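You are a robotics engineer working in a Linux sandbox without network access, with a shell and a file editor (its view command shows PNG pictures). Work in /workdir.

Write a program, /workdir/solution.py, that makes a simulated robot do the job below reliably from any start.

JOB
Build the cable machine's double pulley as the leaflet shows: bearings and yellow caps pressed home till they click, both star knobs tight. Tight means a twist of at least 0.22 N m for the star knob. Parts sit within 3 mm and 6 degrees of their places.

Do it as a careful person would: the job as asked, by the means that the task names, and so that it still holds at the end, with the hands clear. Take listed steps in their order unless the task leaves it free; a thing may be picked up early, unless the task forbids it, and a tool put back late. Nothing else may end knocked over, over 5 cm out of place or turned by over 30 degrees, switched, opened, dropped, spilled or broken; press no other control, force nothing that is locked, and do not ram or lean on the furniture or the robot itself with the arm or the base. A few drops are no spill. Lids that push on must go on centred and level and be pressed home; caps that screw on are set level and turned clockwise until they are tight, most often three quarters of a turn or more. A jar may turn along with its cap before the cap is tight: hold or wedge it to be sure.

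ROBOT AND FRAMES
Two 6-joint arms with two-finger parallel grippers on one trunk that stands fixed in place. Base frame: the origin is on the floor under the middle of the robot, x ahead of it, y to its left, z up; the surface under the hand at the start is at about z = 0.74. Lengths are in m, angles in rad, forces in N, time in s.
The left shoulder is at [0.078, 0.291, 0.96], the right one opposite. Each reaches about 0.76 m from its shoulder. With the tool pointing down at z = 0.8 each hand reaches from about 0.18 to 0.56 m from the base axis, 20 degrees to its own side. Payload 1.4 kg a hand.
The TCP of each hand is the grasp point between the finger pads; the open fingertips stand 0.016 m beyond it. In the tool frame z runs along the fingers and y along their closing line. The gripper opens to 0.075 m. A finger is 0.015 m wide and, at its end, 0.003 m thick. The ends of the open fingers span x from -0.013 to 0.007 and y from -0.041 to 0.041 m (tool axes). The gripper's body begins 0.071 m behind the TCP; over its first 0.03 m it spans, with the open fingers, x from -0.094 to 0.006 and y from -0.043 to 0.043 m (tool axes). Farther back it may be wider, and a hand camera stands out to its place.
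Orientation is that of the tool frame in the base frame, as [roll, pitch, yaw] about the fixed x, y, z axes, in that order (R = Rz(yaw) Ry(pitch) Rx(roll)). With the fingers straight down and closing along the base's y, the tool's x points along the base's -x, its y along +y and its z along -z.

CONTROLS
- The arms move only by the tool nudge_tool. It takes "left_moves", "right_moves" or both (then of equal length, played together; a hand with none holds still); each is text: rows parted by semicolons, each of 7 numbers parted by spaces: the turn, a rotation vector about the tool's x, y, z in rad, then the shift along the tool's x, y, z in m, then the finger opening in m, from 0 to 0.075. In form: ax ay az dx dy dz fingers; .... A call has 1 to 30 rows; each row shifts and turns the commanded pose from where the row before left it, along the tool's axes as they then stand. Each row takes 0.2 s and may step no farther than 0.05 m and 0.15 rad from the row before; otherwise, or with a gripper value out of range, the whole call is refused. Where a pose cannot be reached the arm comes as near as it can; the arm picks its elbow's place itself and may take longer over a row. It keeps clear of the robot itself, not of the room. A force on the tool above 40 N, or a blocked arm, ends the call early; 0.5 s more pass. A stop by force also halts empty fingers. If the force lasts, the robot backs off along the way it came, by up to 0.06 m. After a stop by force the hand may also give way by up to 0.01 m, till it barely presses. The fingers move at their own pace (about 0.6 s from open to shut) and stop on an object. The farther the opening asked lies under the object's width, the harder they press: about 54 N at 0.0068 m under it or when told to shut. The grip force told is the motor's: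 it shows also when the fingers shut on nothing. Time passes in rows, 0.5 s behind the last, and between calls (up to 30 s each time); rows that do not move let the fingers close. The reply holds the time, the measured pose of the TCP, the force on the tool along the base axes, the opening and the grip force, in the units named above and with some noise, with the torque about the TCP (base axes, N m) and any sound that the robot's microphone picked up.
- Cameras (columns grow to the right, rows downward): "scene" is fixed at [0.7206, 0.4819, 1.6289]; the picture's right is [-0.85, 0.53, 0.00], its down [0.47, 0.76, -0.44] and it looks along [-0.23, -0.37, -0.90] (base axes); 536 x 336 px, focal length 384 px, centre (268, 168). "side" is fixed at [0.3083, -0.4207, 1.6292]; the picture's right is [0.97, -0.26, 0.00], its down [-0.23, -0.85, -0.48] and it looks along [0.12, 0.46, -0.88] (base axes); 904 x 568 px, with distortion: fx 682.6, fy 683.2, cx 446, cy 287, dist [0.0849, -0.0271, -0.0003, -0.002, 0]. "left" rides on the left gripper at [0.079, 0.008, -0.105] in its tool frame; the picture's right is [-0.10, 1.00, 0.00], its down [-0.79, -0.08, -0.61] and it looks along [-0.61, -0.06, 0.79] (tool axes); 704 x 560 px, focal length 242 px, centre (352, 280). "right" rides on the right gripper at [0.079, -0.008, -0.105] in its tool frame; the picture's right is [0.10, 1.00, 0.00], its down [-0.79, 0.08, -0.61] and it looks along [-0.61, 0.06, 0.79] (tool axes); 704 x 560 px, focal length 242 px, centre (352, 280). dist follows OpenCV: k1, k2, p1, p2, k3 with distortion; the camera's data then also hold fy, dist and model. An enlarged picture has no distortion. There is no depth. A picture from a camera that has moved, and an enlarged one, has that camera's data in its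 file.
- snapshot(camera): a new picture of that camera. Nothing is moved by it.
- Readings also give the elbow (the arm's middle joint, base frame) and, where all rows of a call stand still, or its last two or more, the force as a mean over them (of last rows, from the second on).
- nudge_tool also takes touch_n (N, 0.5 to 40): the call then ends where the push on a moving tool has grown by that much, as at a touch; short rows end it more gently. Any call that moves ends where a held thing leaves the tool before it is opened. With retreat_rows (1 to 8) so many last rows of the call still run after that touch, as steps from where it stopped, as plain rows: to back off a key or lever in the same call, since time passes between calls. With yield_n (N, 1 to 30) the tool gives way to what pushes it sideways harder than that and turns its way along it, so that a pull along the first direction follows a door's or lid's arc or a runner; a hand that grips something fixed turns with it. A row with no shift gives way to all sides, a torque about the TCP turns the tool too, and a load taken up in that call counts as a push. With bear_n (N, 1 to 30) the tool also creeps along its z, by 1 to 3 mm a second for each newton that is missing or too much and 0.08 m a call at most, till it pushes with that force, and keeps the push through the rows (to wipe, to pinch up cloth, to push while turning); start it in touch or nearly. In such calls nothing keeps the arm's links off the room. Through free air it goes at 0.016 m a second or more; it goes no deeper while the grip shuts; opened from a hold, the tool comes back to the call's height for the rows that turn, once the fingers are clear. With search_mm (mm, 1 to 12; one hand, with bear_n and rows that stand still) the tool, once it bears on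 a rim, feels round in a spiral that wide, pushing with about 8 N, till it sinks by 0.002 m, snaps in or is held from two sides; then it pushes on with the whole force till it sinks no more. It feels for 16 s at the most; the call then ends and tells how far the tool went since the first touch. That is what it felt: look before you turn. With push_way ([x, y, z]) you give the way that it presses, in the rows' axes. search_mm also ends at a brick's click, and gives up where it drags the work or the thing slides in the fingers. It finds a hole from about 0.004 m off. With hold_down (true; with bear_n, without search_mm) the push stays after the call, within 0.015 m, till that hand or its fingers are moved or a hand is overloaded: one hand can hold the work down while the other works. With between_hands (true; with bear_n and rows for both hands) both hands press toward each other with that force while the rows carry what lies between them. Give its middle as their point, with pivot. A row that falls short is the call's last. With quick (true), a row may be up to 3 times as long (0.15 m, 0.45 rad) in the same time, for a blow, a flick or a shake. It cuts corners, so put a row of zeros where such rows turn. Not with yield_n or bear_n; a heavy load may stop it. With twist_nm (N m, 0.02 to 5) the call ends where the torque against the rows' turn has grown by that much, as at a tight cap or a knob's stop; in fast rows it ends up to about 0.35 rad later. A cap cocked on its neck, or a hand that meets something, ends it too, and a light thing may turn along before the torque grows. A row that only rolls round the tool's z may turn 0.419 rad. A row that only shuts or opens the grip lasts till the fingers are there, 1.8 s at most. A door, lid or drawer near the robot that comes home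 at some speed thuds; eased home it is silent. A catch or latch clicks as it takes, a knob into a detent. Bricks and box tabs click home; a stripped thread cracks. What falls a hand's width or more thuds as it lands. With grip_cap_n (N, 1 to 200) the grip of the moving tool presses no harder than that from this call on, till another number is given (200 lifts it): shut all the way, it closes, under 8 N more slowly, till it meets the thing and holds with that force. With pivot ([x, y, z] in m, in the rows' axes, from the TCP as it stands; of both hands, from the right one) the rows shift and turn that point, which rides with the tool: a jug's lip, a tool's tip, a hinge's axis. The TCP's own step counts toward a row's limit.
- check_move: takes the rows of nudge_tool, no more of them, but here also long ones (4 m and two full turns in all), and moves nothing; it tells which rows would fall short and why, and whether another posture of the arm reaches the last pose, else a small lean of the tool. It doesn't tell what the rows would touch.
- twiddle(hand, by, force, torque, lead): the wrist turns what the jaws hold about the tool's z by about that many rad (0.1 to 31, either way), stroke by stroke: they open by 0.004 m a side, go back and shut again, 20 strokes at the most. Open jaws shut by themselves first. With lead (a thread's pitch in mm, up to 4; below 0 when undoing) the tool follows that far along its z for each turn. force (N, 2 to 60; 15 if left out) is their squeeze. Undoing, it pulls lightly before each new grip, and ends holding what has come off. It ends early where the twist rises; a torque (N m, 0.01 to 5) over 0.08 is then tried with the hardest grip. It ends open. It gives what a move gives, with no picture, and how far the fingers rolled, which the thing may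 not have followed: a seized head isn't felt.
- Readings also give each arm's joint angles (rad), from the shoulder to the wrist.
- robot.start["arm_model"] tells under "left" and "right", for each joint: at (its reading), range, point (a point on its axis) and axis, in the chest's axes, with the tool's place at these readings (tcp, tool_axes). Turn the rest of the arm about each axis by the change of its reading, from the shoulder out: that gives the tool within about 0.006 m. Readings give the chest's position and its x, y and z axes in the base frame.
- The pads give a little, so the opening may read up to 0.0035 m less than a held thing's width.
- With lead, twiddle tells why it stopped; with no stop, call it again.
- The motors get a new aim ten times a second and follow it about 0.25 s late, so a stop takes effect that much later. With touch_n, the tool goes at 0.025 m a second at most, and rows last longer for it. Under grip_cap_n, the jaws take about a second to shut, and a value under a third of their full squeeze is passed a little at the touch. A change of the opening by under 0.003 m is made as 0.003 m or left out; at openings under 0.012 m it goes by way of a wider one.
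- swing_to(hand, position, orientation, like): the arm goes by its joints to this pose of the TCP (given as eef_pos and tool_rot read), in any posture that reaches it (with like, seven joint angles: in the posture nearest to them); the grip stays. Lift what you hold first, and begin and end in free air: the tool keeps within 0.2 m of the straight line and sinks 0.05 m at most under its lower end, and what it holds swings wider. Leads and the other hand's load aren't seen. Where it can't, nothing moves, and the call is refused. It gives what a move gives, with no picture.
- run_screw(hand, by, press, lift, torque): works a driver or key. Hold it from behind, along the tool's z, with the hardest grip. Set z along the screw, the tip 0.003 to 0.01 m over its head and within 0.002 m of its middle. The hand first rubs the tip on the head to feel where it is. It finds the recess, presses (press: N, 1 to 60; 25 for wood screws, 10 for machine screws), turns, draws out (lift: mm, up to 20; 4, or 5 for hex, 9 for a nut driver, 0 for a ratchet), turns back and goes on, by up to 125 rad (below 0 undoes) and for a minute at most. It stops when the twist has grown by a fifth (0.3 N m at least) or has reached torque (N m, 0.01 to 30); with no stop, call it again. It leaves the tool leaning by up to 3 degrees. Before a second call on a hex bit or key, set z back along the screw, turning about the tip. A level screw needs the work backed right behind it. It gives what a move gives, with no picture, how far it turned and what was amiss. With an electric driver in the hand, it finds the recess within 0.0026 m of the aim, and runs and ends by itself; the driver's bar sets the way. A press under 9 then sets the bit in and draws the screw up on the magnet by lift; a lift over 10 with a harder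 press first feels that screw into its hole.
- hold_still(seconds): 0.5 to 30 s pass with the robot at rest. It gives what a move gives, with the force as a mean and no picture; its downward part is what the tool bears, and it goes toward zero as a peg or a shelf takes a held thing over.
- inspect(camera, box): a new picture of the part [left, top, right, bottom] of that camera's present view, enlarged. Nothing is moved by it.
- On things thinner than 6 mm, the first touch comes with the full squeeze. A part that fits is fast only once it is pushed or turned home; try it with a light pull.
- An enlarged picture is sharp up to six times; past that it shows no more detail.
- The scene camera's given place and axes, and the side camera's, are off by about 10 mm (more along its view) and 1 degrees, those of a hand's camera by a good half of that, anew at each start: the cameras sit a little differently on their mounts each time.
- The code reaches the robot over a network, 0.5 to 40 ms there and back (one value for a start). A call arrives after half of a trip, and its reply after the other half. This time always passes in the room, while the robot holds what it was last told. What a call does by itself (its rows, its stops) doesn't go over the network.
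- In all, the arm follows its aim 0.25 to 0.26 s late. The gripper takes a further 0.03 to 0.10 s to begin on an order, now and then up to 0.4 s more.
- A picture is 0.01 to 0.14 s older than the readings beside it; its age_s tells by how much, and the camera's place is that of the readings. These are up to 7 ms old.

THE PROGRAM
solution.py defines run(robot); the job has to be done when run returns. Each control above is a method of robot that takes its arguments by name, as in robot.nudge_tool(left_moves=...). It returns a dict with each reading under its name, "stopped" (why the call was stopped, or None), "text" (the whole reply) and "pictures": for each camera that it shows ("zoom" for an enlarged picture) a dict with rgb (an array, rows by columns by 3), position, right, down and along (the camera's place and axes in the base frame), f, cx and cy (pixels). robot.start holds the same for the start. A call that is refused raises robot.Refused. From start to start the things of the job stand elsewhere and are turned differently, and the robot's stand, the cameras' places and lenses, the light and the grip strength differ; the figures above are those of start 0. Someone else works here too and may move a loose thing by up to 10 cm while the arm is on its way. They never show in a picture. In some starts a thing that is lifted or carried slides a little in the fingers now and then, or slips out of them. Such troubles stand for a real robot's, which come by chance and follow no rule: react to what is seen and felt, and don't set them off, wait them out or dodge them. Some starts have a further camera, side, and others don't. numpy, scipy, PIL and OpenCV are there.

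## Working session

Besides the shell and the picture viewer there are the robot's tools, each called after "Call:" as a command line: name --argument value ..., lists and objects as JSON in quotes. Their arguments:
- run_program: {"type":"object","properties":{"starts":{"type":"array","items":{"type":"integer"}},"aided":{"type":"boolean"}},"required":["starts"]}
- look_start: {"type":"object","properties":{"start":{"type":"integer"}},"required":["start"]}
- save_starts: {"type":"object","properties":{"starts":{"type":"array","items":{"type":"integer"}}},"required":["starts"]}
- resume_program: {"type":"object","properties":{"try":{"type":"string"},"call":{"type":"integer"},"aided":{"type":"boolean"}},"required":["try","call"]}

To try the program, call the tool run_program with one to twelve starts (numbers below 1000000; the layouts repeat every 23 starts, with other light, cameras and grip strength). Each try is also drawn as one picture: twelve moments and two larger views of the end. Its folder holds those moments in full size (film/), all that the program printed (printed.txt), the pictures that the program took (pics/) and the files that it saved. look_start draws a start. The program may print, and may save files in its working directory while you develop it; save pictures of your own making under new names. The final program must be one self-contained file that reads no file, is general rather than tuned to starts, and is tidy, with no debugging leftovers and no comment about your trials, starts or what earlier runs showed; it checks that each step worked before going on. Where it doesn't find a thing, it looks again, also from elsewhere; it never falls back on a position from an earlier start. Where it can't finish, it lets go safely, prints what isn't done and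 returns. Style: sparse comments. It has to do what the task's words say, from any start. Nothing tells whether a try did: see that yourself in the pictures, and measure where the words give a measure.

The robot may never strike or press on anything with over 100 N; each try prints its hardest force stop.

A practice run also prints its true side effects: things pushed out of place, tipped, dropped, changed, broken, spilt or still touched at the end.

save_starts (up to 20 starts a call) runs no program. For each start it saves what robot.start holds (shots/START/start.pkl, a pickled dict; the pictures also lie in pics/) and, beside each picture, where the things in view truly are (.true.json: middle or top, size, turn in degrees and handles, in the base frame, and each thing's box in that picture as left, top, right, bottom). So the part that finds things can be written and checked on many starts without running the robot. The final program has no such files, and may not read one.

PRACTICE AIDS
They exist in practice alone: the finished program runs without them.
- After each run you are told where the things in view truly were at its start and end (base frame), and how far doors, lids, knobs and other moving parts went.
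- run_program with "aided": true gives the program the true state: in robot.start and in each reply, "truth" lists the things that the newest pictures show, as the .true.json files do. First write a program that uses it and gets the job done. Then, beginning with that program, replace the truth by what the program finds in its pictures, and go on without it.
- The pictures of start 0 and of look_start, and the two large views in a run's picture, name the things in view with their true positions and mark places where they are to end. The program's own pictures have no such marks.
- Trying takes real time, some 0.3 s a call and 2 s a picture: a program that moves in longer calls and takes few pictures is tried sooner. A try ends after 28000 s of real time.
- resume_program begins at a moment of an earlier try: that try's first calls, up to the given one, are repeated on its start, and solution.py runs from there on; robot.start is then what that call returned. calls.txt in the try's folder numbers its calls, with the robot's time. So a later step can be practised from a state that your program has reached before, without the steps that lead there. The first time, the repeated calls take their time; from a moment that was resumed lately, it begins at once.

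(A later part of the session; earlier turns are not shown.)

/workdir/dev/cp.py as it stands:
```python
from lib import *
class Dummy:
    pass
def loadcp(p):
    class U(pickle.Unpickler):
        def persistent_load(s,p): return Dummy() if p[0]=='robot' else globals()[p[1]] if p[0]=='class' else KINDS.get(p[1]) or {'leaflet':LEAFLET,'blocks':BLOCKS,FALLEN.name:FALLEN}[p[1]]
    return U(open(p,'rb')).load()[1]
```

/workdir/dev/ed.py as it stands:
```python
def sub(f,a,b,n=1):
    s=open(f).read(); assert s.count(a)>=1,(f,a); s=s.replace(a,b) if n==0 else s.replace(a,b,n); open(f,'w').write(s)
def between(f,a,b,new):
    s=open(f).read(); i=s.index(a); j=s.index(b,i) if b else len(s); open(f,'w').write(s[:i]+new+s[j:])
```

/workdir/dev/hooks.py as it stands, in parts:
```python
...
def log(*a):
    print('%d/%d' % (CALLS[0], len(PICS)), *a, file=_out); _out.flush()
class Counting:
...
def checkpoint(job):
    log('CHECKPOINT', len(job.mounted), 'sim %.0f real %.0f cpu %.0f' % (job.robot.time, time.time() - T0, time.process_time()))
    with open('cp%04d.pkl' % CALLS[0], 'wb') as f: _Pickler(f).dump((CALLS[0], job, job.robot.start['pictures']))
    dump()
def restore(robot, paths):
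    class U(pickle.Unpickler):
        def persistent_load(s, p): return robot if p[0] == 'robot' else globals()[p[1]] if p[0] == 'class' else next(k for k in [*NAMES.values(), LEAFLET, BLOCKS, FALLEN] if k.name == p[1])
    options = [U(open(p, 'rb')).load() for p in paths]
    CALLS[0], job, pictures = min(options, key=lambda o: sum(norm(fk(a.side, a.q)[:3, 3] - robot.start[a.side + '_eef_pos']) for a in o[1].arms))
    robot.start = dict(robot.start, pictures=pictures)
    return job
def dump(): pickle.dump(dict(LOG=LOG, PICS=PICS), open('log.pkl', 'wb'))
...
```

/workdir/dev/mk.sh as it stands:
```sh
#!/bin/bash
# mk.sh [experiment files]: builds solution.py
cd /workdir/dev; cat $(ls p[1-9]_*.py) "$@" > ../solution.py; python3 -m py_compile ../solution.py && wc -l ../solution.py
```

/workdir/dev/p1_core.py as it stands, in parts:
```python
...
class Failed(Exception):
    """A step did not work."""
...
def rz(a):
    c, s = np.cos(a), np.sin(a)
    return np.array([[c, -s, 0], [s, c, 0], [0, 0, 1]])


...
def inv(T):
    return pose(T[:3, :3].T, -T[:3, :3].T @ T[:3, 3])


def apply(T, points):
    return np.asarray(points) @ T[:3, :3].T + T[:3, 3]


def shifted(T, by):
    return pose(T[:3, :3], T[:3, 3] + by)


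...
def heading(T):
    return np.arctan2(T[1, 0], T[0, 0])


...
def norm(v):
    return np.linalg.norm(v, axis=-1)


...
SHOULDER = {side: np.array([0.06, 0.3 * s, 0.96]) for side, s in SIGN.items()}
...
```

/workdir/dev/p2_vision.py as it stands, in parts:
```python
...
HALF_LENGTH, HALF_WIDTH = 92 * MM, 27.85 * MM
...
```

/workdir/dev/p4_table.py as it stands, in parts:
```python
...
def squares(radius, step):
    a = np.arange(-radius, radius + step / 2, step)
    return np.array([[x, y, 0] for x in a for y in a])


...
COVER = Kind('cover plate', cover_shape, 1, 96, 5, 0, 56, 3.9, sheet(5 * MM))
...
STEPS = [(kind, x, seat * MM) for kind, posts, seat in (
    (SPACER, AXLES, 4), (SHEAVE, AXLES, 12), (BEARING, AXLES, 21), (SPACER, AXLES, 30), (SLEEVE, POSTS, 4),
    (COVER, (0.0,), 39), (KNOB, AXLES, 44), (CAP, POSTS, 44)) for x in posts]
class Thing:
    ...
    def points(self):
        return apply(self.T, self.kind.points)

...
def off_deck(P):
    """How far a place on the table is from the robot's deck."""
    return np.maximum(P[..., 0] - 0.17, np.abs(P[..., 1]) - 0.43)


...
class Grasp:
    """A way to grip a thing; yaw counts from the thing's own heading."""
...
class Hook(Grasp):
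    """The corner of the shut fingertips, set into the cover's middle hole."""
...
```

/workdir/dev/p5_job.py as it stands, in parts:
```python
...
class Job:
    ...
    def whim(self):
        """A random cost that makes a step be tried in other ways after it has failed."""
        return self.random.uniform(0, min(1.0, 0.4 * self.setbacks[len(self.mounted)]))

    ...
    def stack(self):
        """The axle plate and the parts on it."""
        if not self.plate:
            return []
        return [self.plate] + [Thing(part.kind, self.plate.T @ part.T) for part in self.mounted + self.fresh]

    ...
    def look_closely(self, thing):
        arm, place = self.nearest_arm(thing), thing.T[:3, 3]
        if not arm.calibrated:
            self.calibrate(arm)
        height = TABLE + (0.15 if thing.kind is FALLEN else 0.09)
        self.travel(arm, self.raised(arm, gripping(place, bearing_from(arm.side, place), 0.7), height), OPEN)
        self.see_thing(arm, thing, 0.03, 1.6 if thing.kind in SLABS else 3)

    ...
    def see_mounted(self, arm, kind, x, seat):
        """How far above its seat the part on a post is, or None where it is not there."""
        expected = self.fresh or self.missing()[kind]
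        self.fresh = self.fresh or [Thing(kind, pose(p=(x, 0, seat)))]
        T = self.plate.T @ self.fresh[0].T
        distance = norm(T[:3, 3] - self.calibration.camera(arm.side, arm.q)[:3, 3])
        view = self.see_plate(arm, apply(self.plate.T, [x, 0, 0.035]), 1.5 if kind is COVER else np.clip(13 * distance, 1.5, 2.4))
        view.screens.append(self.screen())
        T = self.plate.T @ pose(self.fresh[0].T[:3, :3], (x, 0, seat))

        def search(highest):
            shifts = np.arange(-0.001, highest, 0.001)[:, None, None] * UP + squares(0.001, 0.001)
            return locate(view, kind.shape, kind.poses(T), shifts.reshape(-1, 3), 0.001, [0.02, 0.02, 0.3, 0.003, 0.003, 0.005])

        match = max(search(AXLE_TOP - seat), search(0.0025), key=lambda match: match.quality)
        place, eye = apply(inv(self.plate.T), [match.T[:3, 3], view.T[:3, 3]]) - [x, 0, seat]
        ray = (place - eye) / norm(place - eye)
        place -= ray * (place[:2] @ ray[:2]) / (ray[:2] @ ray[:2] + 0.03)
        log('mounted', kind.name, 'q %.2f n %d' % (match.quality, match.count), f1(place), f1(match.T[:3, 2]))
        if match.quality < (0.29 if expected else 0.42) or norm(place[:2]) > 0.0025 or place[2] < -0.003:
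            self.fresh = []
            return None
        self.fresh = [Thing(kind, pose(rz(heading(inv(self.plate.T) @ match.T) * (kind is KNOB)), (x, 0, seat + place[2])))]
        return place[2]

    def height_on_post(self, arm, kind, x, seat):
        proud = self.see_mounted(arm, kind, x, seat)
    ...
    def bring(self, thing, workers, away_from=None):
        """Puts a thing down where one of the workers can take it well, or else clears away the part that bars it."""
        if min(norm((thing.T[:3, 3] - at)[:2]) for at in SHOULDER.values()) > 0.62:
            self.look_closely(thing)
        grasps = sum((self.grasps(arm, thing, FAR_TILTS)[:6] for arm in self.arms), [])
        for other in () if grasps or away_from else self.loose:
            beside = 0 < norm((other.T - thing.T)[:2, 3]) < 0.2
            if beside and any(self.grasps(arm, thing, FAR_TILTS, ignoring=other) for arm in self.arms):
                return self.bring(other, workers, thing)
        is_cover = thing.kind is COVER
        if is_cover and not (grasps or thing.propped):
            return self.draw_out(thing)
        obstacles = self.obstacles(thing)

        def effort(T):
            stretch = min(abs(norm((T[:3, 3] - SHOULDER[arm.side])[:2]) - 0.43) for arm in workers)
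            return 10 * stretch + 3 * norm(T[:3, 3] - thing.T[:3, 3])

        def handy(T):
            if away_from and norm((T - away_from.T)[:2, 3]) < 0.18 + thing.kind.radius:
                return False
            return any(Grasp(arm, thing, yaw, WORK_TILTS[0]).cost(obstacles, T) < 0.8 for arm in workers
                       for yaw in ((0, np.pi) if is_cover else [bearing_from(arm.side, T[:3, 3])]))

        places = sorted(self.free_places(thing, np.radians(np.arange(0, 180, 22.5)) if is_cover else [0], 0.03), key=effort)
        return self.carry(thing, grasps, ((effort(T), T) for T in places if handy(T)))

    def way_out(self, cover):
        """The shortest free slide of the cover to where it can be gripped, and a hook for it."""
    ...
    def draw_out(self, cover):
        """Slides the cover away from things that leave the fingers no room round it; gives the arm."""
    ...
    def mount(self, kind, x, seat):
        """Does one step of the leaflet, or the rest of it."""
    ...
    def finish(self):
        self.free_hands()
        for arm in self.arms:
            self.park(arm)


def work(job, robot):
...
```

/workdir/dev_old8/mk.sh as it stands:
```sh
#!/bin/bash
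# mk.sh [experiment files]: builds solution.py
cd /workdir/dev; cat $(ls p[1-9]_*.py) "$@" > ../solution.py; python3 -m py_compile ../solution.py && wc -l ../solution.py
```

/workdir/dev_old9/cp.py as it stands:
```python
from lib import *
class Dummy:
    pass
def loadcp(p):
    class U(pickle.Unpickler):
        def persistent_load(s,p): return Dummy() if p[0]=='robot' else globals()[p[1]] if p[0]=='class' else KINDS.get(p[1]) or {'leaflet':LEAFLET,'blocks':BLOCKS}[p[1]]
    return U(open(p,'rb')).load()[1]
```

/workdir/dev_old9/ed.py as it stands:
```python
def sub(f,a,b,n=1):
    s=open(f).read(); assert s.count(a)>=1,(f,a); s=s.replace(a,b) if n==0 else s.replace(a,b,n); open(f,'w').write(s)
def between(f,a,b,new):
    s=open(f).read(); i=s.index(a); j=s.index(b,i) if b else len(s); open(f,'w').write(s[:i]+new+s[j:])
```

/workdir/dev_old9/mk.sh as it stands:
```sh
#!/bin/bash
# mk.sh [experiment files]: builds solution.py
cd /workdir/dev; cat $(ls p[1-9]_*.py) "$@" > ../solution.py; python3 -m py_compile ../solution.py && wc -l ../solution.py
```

```bash
cd /workdir/dev; python3 - <<'E'
from ed import *
between('p5_job.py',"    def way_out(self, cover):","    def draw_out(self, cover):",'''    def way_out(self, cover):
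        """The shortest free slide of the cover to where it can be gripped, and a hook for it."""
        others = [thing.points() for thing in self.stack() + self.loose + self.fixtures if thing is not cover]
        obstacles, tilts = np.vstack(others), np.radians([20, 30, 40, 46, 49, 51])
        grasps = [Grasp(arm, cover, k * np.pi / 2, tilt) for arm in self.arms for k in range(4) for tilt in tilts]
        hooks = [Hook(arm, cover, k * np.pi / 12, tilt) for arm in self.arms for k in range(24) for tilt in tilts]
        hooks = [(hook.cost(obstacles) + self.whim(), hook) for hook in hooks]

        def gaps(shift):
            back = inv(shifted(cover.T, shift))
            return np.array([(np.abs(apply(back, P)[:, :2]) - [HALF_LENGTH, HALF_WIDTH]).max(1).min() for P in others])

        least = np.minimum(gaps(np.zeros(3)), 0.01) - 0.003
        for shift in sorted(squares(0.24, 0.015) @ rz(heading(cover.T)).T, key=norm):
            T = shifted(cover.T, shift)
            if (norm(shift) > 0.02 and gaps(shift).min() > 0.015 and off_deck(apply(T, COVER.points)).min() > 0.01
                    and all((gaps(s * shift) > least).all() for s in (0.25, 0.5, 0.75))
                    and any(grasp.cost(obstacles, T) < np.inf for grasp in grasps)):
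                options = [(cost + hook.cost(obstacles, T), hook) for cost, hook in hooks if cost < np.inf]
                cost, hook = min(options, key=lambda option: option[0], default=(np.inf, None))
                if cost < np.inf:
                    return shift, hook
        raise Failed('there is no way to move the cover plate')

''')
E
cat > t42.py <<'E'
from cp import *
for f in sorted(glob.glob('/workdir/runs/040_start605/cp06*.pkl')):
  job=loadcp(f)
  c=[t for t in job.loose if t.kind is COVER][0]
  for dz in (0,-.004):
    c.T[2,3]=.74+dz
    t=time.time()
    try: s,h=job.way_out(c);print(c.T[:3,3],s,h.arm.side,np.degrees([h.yaw,h.tilt]),'%.1f s'%(time.time()-t))
    except Failed as e: print(c.T[:3,3],e)
E
python3 t42.py
```

```text
[0.7437 0.1545 0.74  ] [-0.0012  0.195   0.    ] left [75. 49.] 0.2 s
[0.7437 0.1545 0.736 ] [-0.0012  0.195   0.    ] left [75. 49.] 0.2 s
[0.7409 0.1545 0.74  ] [-0.0012  0.195   0.    ] left [75. 49.] 0.2 s
[0.7409 0.1545 0.736 ] [-0.0012  0.195   0.    ] left [75. 49.] 0.2 s
[0.7414 0.1573 0.74  ] [-0.0012  0.195   0.    ] left [90. 49.] 0.2 s
[0.7414 0.1573 0.736 ] [-0.0012  0.195   0.    ] left [90. 49.] 0.2 s
[0.7431 0.1545 0.74  ] [-0.0012  0.195   0.    ] left [90. 49.] 0.2 s
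[0.7431 0.1545 0.736 ] [-0.0012  0.195   0.    ] left [75. 49.] 0.2 s
[0.7445 0.1526 0.74  ] [-0.0013  0.21    0.    ] left [90. 51.] 0.3 s
[0.7445 0.1526 0.736 ] [-0.0013  0.21    0.    ] left [75. 49.] 0.2 s
[0.7423 0.1571 0.74  ] [-0.0012  0.195   0.    ] left [90. 49.] 0.2 s
[0.7423 0.1571 0.736 ] [-0.0012  0.195   0.    ] left [90. 49.] 0.2 s
```

```bash
cd /workdir/dev; cat > e11.py <<'E'
RESUME,UNTIL=['/workdir/runs/040_start605/cp0611.pkl'],12
def run(robot):
  start=robot.hold_still(seconds=.5)
  robot=Counting(robot);robot.start=start
  try:
    job=restore(robot,RESUME)
    _m=Job.mount
    def m(s,*a):
        if len(s.mounted)>=UNTIL: s.finish();raise KeyError('enough')
        _m(s,*a)
    Job.mount=m
    try:
        for step in STEPS[len(job.mounted):]: checkpoint(job);job.mount(*step)
    except Failed as e: log('FAILED',e)
    work(job,robot)
  except KeyError: print('harness stop')
  except Exception:
    log('CRASH',traceback.format_exc()[-1200:]);print('CRASH')
  finally: dump()
E
./mk.sh hooks.py e11.py
```

```text
2326 ../solution.py
```

Call:
resume_program --try "040_start605" --call 611

```text
start 605: the program ran to its end; ended at 1351 s after 290 calls; force stops 0; side effects: none; picture: runs/041_start605/film.png
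truly, at the start (base frame, m): axle plate middle [0.559, 0.056, 0.77], turned -93.0 degrees; axle spacer middle [0.669, 0.283, 0.744], turned -79.0 degrees; axle spacer middle [0.461, 0.188, 0.744], turned -139.0 degrees; cable sheave middle [0.445, 0.286, 0.749], turned 146.0 degrees; axle spacer middle [0.388, 0.043, 0.744], turned 172.0 degrees; axle spacer middle [0.564, 0.207, 0.744], turned 150.0 degrees; cable sheave middle [0.748, 0.314, 0.749], turned 112.0 degrees; guard sleeve middle [0.499, -0.049, 0.757], turned -74.0 degrees; guard sleeve middle [0.515, -0.327, 0.757], turned -159.0 degrees; guard sleeve middle [0.657, -0.326, 0.757], turned 35.0 degrees; cover plate middle [0.682, 0.149, 0.756], turned -92.0 degrees; ball bearing middle [0.567, 0.487, 0.744], turned 119.0 degrees; star knob middle [0.48, 0.076, 0.752], turned 100.0 degrees; ball bearing middle [0.505, 0.41, 0.744], turned -130.0 degrees; star knob middle [0.471, -0.214, 0.752], turned -86.0 degrees; post cap middle [0.476, -0.263, 0.747], turned 8.0 degrees
truly, at the end (base frame, m): axle plate middle [0.334, 0.003, 0.77], turned -61.0 degrees; axle spacer middle [0.313, 0.038, 0.775], turned -134.0 degrees; axle spacer middle [0.354, -0.033, 0.749], turned 174.0 degrees; cable sheave middle [0.354, -0.033, 0.762], turned 86.0 degrees; axle spacer middle [0.354, -0.032, 0.775], turned 141.0 degrees; axle spacer middle [0.314, 0.039, 0.749], turned 103.0 degrees; cable sheave middle [0.313, 0.038, 0.762], turned 51.0 degrees; guard sleeve middle [0.373, -0.067, 0.762], turned -104.0 degrees; guard sleeve middle [0.333, 0.003, 0.762], turned -40.0 degrees; guard sleeve middle [0.294, 0.073, 0.762], turned 157.0 degrees; cover plate middle [0.335, 0.003, 0.782], turned 119.0 degrees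; ball bearing middle [0.313, 0.038, 0.766], turned 29.0 degrees; star knob middle [0.48, 0.076, 0.752], turned 100.0 degrees; ball bearing middle [0.354, -0.033, 0.766], turned 155.0 degrees; star knob middle [0.471, -0.214, 0.752], turned -86.0 degrees; post cap middle [0.476, -0.263, 0.747], turned 8.0 degrees
Setback: the left arm does not reach
harness stop
```

```bash
cd /workdir/runs/; grep -v "cand\|slab\|sunk\|felt\| plate \(left\|right\) q" 041_start605/out.txt | head -50 | cut -c1-150; cp /workdir/final_A.py /workdir/solution.py
```

```text
611/0 CHECKPOINT 11 sim 0 real 789 cpu 1
614/1 thing cover plate q 0.84 n 213 [4.3 -19.2 -4.4 -0.4 -0.8 -1.6] [743.3 153.7 738.4]
614/1 DRAW [-0.4 210.0 0.0]
614/1 PICK cover plate left yaw -15 tilt 49 [743.3 153.7 738.4]
617/2 thing cover plate q 0.81 n 206 [3.2 -5.5 1.6 1.0 0.2 2.6] [744.4 153.9 741.0]
619/3 thing cover plate q 0.82 n 207 [1.0 9.2 2.9 -1.9 0.5 -1.1] [742.4 154.4 739.9]
626/3 short [-3.2]
629/3 drawn [0.4 202.5 0.7] [-7.  -4.6  8.2]
630/3 drawn [1.8 220.3 4.1] [ 8.3 -1.9  4.1]
635/4 thing cover plate q 0.88 n 224 [16.9 -5.9 -69.2 3.0 -5.3 0.2] [746.7 369.6 740.2]
635/4 PICK cover plate left yaw -4 tilt 48 [746.7 369.6 740.2]
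638/5 thing cover plate q 0.82 n 208 [1.9 4.9 6.1 -2.8 3.3 -2.7] [743.9 372.9 737.5]
640/6 thing cover plate q 0.95 n 238 [2.3 4.0 5.0 0.2 -1.0 -0.6] [744.1 371.9 736.9]
642/7 thing cover plate q 0.86 n 215 [-0.7 -0.8 -0.1 0.0 -1.3 0.6] [744.1 370.6 737.5]
653/8 thing cover plate q 0.93 n 227 [-1.4 -12.9 -9.1 5.7 -4.3 5.6] [749.8 366.3 743.1]
667/9 thing cover plate q 0.90 n 228 [0.0 15.5 10.4 -5.9 5.0 -7.0] [743.9 371.3 736.2]
682/9 short [10.1]
683/9 at [0.1 12.1 9.9]
685/9 grip w 63.1 f 1
688/10 thing cover plate q 0.94 n 231 [0.2 -7.5 -32.3 3.2 0.1 1.0] [747.1 371.4 737.2]
703/11 thing cover plate q 0.82 n 209 [0.5 3.8 11.5 0.1 0.9 1.1] [747.2 372.3 738.3]
707/12 thing cover plate q 0.96 n 238 [-0.5 -5.4 -4.1 2.8 -3.4 2.8] [750.0 368.9 741.1]
707/12 FAILED the left arm does not reach
723/14 SURVEY 0 {}
723/14 CHECKPOINT 11 sim 1084 real 909 cpu 16
726/15 thing cover plate q 0.84 n 213 [15.8 0.0 1.0 -5.1 3.9 -3.0] [744.9 372.7 737.0]
726/15 PICK cover plate left yaw -5 tilt 48 [744.9 372.7 737.0]
729/16 thing cover plate q 0.82 n 208 [2.8 0.1 4.5 0.3 0.7 -0.7] [745.2 373.4 736.3]
731/17 thing cover plate q 0.93 n 237 [1.0 2.7 -1.7 0.4 -0.6 -0.4] [745.6 372.8 736.0]
733/18 thing cover plate q 0.82 n 209 [0.6 1.6 4.1 0.4 -1.3 0.3] [746.0 371.5 736.3]
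738/19 thing cover plate q 0.89 n 223 [-0.3 -7.9 -1.5 3.3 -1.2 4.4] [749.3 370.3 740.6]
738/19 FAILED the left arm does not reach ['m', 'mount', 'fetch', 'bring', 'carry', 'pick', 'grip_by_holes', 'trim', 'poised', 'need']
754/21 SURVEY 0 {}
754/21 CHECKPOINT 11 sim 1131 real 949 cpu 29
757/22 thing cover plate q 0.83 n 211 [16.0 -7.4 -5.8 0.6 -2.3 1.4] [749.8 368.0 741.4]
757/22 PICK cover plate left yaw -5 tilt 49 [749.8 368.0 741.4]
760/23 thing cover plate q 0.82 n 208 [2.1 3.2 10.5 -2.0 5.3 -2.5] [747.9 373.3 738.9]
762/24 thing cover plate q 0.91 n 231 [0.3 4.4 1.9 -2.6 1.0 -2.8] [745.3 374.2 736.1]
764/25 thing cover plate q 0.91 n 219 [0.2 -3.2 -7.2 0.3 -0.3 0.8] [745.6 373.9 736.8]
768/26 thing cover plate q 0.94 n 236 [1.1 2.3 3.5 0.0 -1.6 -0.4] [745.6 372.4 736.5]
783/27 thing cover plate q 0.91 n 232 [-0.5 -7.6 -6.2 5.2 -5.5 5.6] [750.8 366.9 742.1]
798/27 short [-0.7]
798/27 at [0.2 -4.6 0.3]
800/27 grip w 63.1 f 0
803/28 thing cover plate q 0.86 n 219 [-0.3 12.6 14.8 -4.5 6.8 -5.7] [746.3 373.7 736.4]
813/29 thing cover plate q 0.93 n 234 [0.4 -5.9 -7.6 -1.2 1.1 -0.1] [745.1 374.8 736.4]
827/30 thing cover plate q 0.89 n 225 [0.8 4.4 7.5 1.5 -2.2 0.7] [746.6 372.6 737.0]
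842/30 short [4.8]
843/30 short [7.9]
844/30 at [-2.4 -18.2 9.3]
```

```bash
cd /workdir/dev; python3 - <<'E'
from ed import *
sub('p5_job.py',"""        for shift in sorted(squares(0.24, 0.015) @ rz(heading(cover.T)).T, key=norm):
""","""        for worst_grip, shift in product((1, np.inf), sorted(squares(0.24, 0.015) @ rz(heading(cover.T)).T, key=norm)):
""")
sub('p5_job.py',"any(grasp.cost(obstacles, T) < np.inf for grasp in grasps)","any(grasp.cost(obstacles, T) + grasp.by_holes < worst_grip for grasp in grasps)")
sub('p5_job.py','to where it can be gripped, and a hook for it.','to where it can be gripped well, or else at all, and a hook for it.')
sub('p5_job.py',"""        if min(norm((thing.T[:3, 3] - at)[:2]) for at in SHOULDER.values()) > 0.62:
            self.look_closely(thing)
""","""        distance = min(norm((thing.T[:3, 3] - at)[:2]) for at in SHOULDER.values())
        if distance > 0.62:
            self.look_closely(thing)
""")
sub('p5_job.py',"""        if is_cover and not (grasps or thing.propped):
            return self.draw_out(thing)
""","""        way = self.way_out(thing) if is_cover and not thing.propped and (not grasps or distance > 0.66) else None
        if way:
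            return self.draw_out(thing, *way)
""")
sub('p5_job.py',"""        raise Failed('there is no way to move the cover plate')

    def draw_out(self, cover):
        \"\"\"Slides the cover away from things that leave the fingers no room round it; gives the arm.\"\"\"
        shift, hook = self.way_out(cover)
""","""        return None

    def draw_out(self, cover, shift, hook):
        \"\"\"Slides the cover from where it is hemmed in or barely in reach; gives the arm.\"\"\"
""")
E
python3 t42.py | head -3; python3 - <<'E'
import sys;sys.path.insert(0,'/workdir/dev')
from cp import *
job=loadcp('/workdir/runs/041_start605/cp0723.pkl');c=[t for t in job.loose if t.kind is COVER][0]
t=time.time();s,h=job.way_out(c);print(c.T[:3,3],c.propped,s,np.degrees([h.yaw,h.tilt]),time.time()-t)
E
./mk.sh hooks.py e11.py
```

```text
[0.7437 0.1545 0.74  ] [-0.0012  0.195   0.    ] left [75. 49.] 0.8 s
[0.7437 0.1545 0.736 ] [-0.0012  0.195   0.    ] left [75. 49.] 0.8 s
[0.7409 0.1545 0.74  ] [-0.0012  0.195   0.    ] left [75. 49.] 0.8 s
[0.75   0.3689 0.74  ] False [-0.1794  0.0148  0.    ] [285.  49.] 2.0784966945648193
2327 ../solution.py
```

Call:
resume_program --try "040_start605" --call 611

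```text
start 605: the program ran to its end; ended at 1154 s after 135 calls; force stops 0; side effects: none; picture: runs/042_start605/film.png
truly, at the start (base frame, m): axle plate middle [0.559, 0.056, 0.77], turned -93.0 degrees; axle spacer middle [0.669, 0.283, 0.744], turned -79.0 degrees; axle spacer middle [0.461, 0.188, 0.744], turned -139.0 degrees; cable sheave middle [0.445, 0.286, 0.749], turned 146.0 degrees; axle spacer middle [0.388, 0.043, 0.744], turned 172.0 degrees; axle spacer middle [0.564, 0.207, 0.744], turned 150.0 degrees; cable sheave middle [0.748, 0.314, 0.749], turned 112.0 degrees; guard sleeve middle [0.499, -0.049, 0.757], turned -74.0 degrees; guard sleeve middle [0.515, -0.327, 0.757], turned -159.0 degrees; guard sleeve middle [0.657, -0.326, 0.757], turned 35.0 degrees; cover plate middle [0.682, 0.149, 0.756], turned -92.0 degrees; ball bearing middle [0.567, 0.487, 0.744], turned 119.0 degrees; star knob middle [0.48, 0.076, 0.752], turned 100.0 degrees; ball bearing middle [0.505, 0.41, 0.744], turned -130.0 degrees; star knob middle [0.471, -0.214, 0.752], turned -86.0 degrees; post cap middle [0.476, -0.263, 0.747], turned 8.0 degrees
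truly, at the end (base frame, m): axle plate middle [0.334, 0.003, 0.77], turned -61.0 degrees; axle spacer middle [0.313, 0.038, 0.775], turned -134.0 degrees; cable sheave middle [0.354, -0.033, 0.762], turned 86.0 degrees; axle spacer middle [0.354, -0.032, 0.775], turned 141.0 degrees; cable sheave middle [0.313, 0.038, 0.762], turned 50.0 degrees; guard sleeve middle [0.373, -0.067, 0.762], turned -104.0 degrees; guard sleeve middle [0.334, 0.003, 0.762], turned -41.0 degrees; guard sleeve middle [0.294, 0.073, 0.762], turned 157.0 degrees; cover plate middle [0.334, 0.002, 0.782], turned 119.0 degrees; ball bearing middle [0.313, 0.038, 0.766], turned 29.0 degrees; star knob middle [0.48, 0.076, 0.752], turned 100.0 degrees; ball bearing middle [0.354, -0.033, 0.766], turned 155.0 degrees; star knob middle [0.471, -0.214, 0.752], turned -86.0 degrees; post cap middle [0.476, -0.263, 0.747], turned 8.0 degrees; post cap middle [0.456, 0.0, 0.747], turned -57.0 degrees; post cap middle [0.55, -0.071, 0.747], turned 164.0 degrees
harness stop
```

```bash
cd /workdir/runs/; grep -v "cand\|slab\|sunk\|felt\| plate \(left\|right\) q" 042_start605/out.txt | head -40 | cut -c1-130; cp /workdir/final_A.py /workdir/solution.py
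```

```text
611/0 CHECKPOINT 11 sim 0 real 1 cpu 0
614/1 thing cover plate q 0.85 n 216 [4.5 -19.8 -4.2 -0.6 -0.8 -1.5] [743.2 153.7 738.5]
614/1 DRAW [-0.5 210.0 0.0]
614/1 PICK cover plate left yaw -15 tilt 49 [743.2 153.7 738.5]
617/2 thing cover plate q 0.81 n 207 [3.1 -0.6 3.2 -0.0 1.2 -0.0] [743.1 154.9 738.5]
619/3 thing cover plate q 0.86 n 219 [0.9 9.4 2.0 -2.0 0.9 -1.2] [741.2 155.9 737.3]
629/3 short [23.9]
630/3 short [3.3]
633/3 drawn [-0.5 202.2 -1.3] [-2.7 -3.9  8. ]
634/3 drawn [0.4 217.4 1.8] [-4.1 -5.3  6.9]
640/4 thing cover plate q 0.92 n 234 [15.8 -5.0 -54.9 6.0 -5.4 -0.4] [749.1 367.3 739.6]
640/4 DRAW [-179.8 8.6 0.0]
640/4 PICK cover plate left yaw 12 tilt 49 [749.1 367.3 739.6]
643/5 thing cover plate q 0.84 n 214 [-0.7 3.5 7.8 -5.2 2.6 -2.7] [743.9 369.8 737.0]
645/6 thing cover plate q 0.89 n 226 [1.6 6.5 0.0 -0.7 0.9 0.1] [743.2 370.7 737.1]
652/6 short [3.2]
653/6 short [1.0]
656/6 drawn [-178.1 9.2 3.0] [5.7 0.  2.9]
658/6 PICK cover plate left yaw 88 tilt 16 [566.9 378.2 740.0]
661/7 thing cover plate q 0.96 n 227 [16.0 6.7 70.4 -2.8 -1.4 -2.8] [564.1 376.8 737.2]
663/8 thing cover plate q 0.96 n 202 [2.3 1.6 0.1 -0.0 -1.2 -0.1] [564.1 375.6 737.2]
681/8 at [3.9 3.6 7.9]
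683/8 grip w 47.9 f 0
684/8 FAILED the cover plate is not between the fingers
700/10 SURVEY 0 {}
700/10 CHECKPOINT 11 sim 1076 real 116 cpu 18
700/10 PICK cover plate left yaw 92 tilt 27 [564.1 375.6 740.0]
704/11 thing cover plate q 0.95 n 189 [14.9 6.7 -9.0 0.6 -1.2 -2.2] [564.7 374.5 737.8]
706/12 thing cover plate q 0.98 n 237 [1.7 2.7 3.0 0.0 0.0 -0.1] [564.8 374.5 737.7]
716/12 short [0.5]
716/12 at [2.7 0.9 0.6]
718/12 grip w 55.9 f 54
720/13 load cover plate q 0.93 n 213 [4.3 -3.0 9.3 0.8 0.1 -0.4] w 55.9
720/13 THREAD cover plate 0.0 cost 0.45 yaw 180 [4.3 0.1 17.8] [-443.2 -8.4 -896.4]
724/15 load cover plate q 0.82 n 188 [2.2 3.0 -0.8 0.2 -0.0 -0.2] w 55.9
736/16 aligned [0.0 0.0 -0.4] [0.1 -0.3 -0.5 1.3] [-0.8 -0.4 2.6]
737/16 dipped [0.6 0.3 -4.4]
743/17 mounted cover plate q 0.99 n 146 [-0.1 -0.4 1.0] [1.8 -0.6 1000.0]
743/17 CHECKPOINT 12 sim 1146 real 172 cpu 19
```

```bash
cd /workdir/dev; mkdir -p ../dev_old11; cp p[1-5]_*.py ../dev_old11/; python3 final.py /workdir/solution.py; cd ..; python3 -m py_compile solution.py; wc -l solution.py; python3 -m pyflakes solution.py 2>&1 | head; grep -n "log(\|f1(\|checkpoint\|open(\|pickle\|truth\|traceback\|imwrite" solution.py; awk 'length>140{print FILENAME": "FNR" "length}' solution.py; grep -n "^\s*# [A-Z]" solution.py | cut -c1-170; tail -22 solution.py; cp solution.py final_B.py
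```

```text
once: ['run']
undefined: set()
unused in leaflet_shape {'_eye'}
unused in shape {'_eye'}
2200 lines; >120: 57 >140: 0 max 134
2199 solution.py
python3.13: No module named pyflakes
1051:        r, g, b = cv2.split(np.log(sample(cv2.GaussianBlur(view.rgb, (0, 0), 1), view.project(self.cells)) + np.float32(8)))
197:# An edge sample is a row: point, tangent, outward normal, and how the colour differs inside from outside.
198:# A shape gives its edge samples as seen from an eye, and the solids that hide what lies behind them.
536:    # With the hand straight ahead at mid reach, the offsets turn the tool but hardly shift it.
867:# The leaflet's steps: the part, its post, and the height of its underside when it is home.
1019:# How far a part on the table may seem turned and shifted to a camera that is well or roughly known.
1042:    # How each kind stands out (in brightness, redness, yellowness), by how much at least, at what height, and its bore.
1163:        # The finished parts and the one that is on its post but not yet home, in the plate's axes.
1368:        # A plate may have come to rest with an end or a side on another part.
1384:            # From straight above, the picture does not tell the height.
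1414:        # A picture tells little about depth, so the part is taken to move along the line of sight only as it moves across it.
1547:        # A thing that has not moved may have been measured from close by.
1596:                # Another part may hide it from the low camera.
1970:            # A part that seems to be stopped above the post is farther from the camera than it looks.
2082:            # The robot has held the command back, which the reply does not tell.
            self.mount(*step)

    def finish(self):
        self.free_hands()
        for arm in self.arms:
            self.park(arm)


def run(robot):
    job = Job(robot)
    while len(job.mounted) < len(STEPS) and job.setbacks[len(job.mounted)] < 8:
        try:
            job.build()
        except (Failed, robot.Refused) as reason:
            print('Setback:', reason)
            job.setbacks[len(job.mounted)] += 3 if isinstance(reason, Lost) else 1
    try:
        job.finish()
    except (Failed, robot.Refused) as reason:
        print('The hands are not parked:', reason)
    left = Counter(kind.name for kind, _, _ in STEPS[len(job.mounted):])
    print('Not mounted: ' + ', '.join(f'{n} x {name}' for name, n in left.items()) if left else 'The double pulley is built.')
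```

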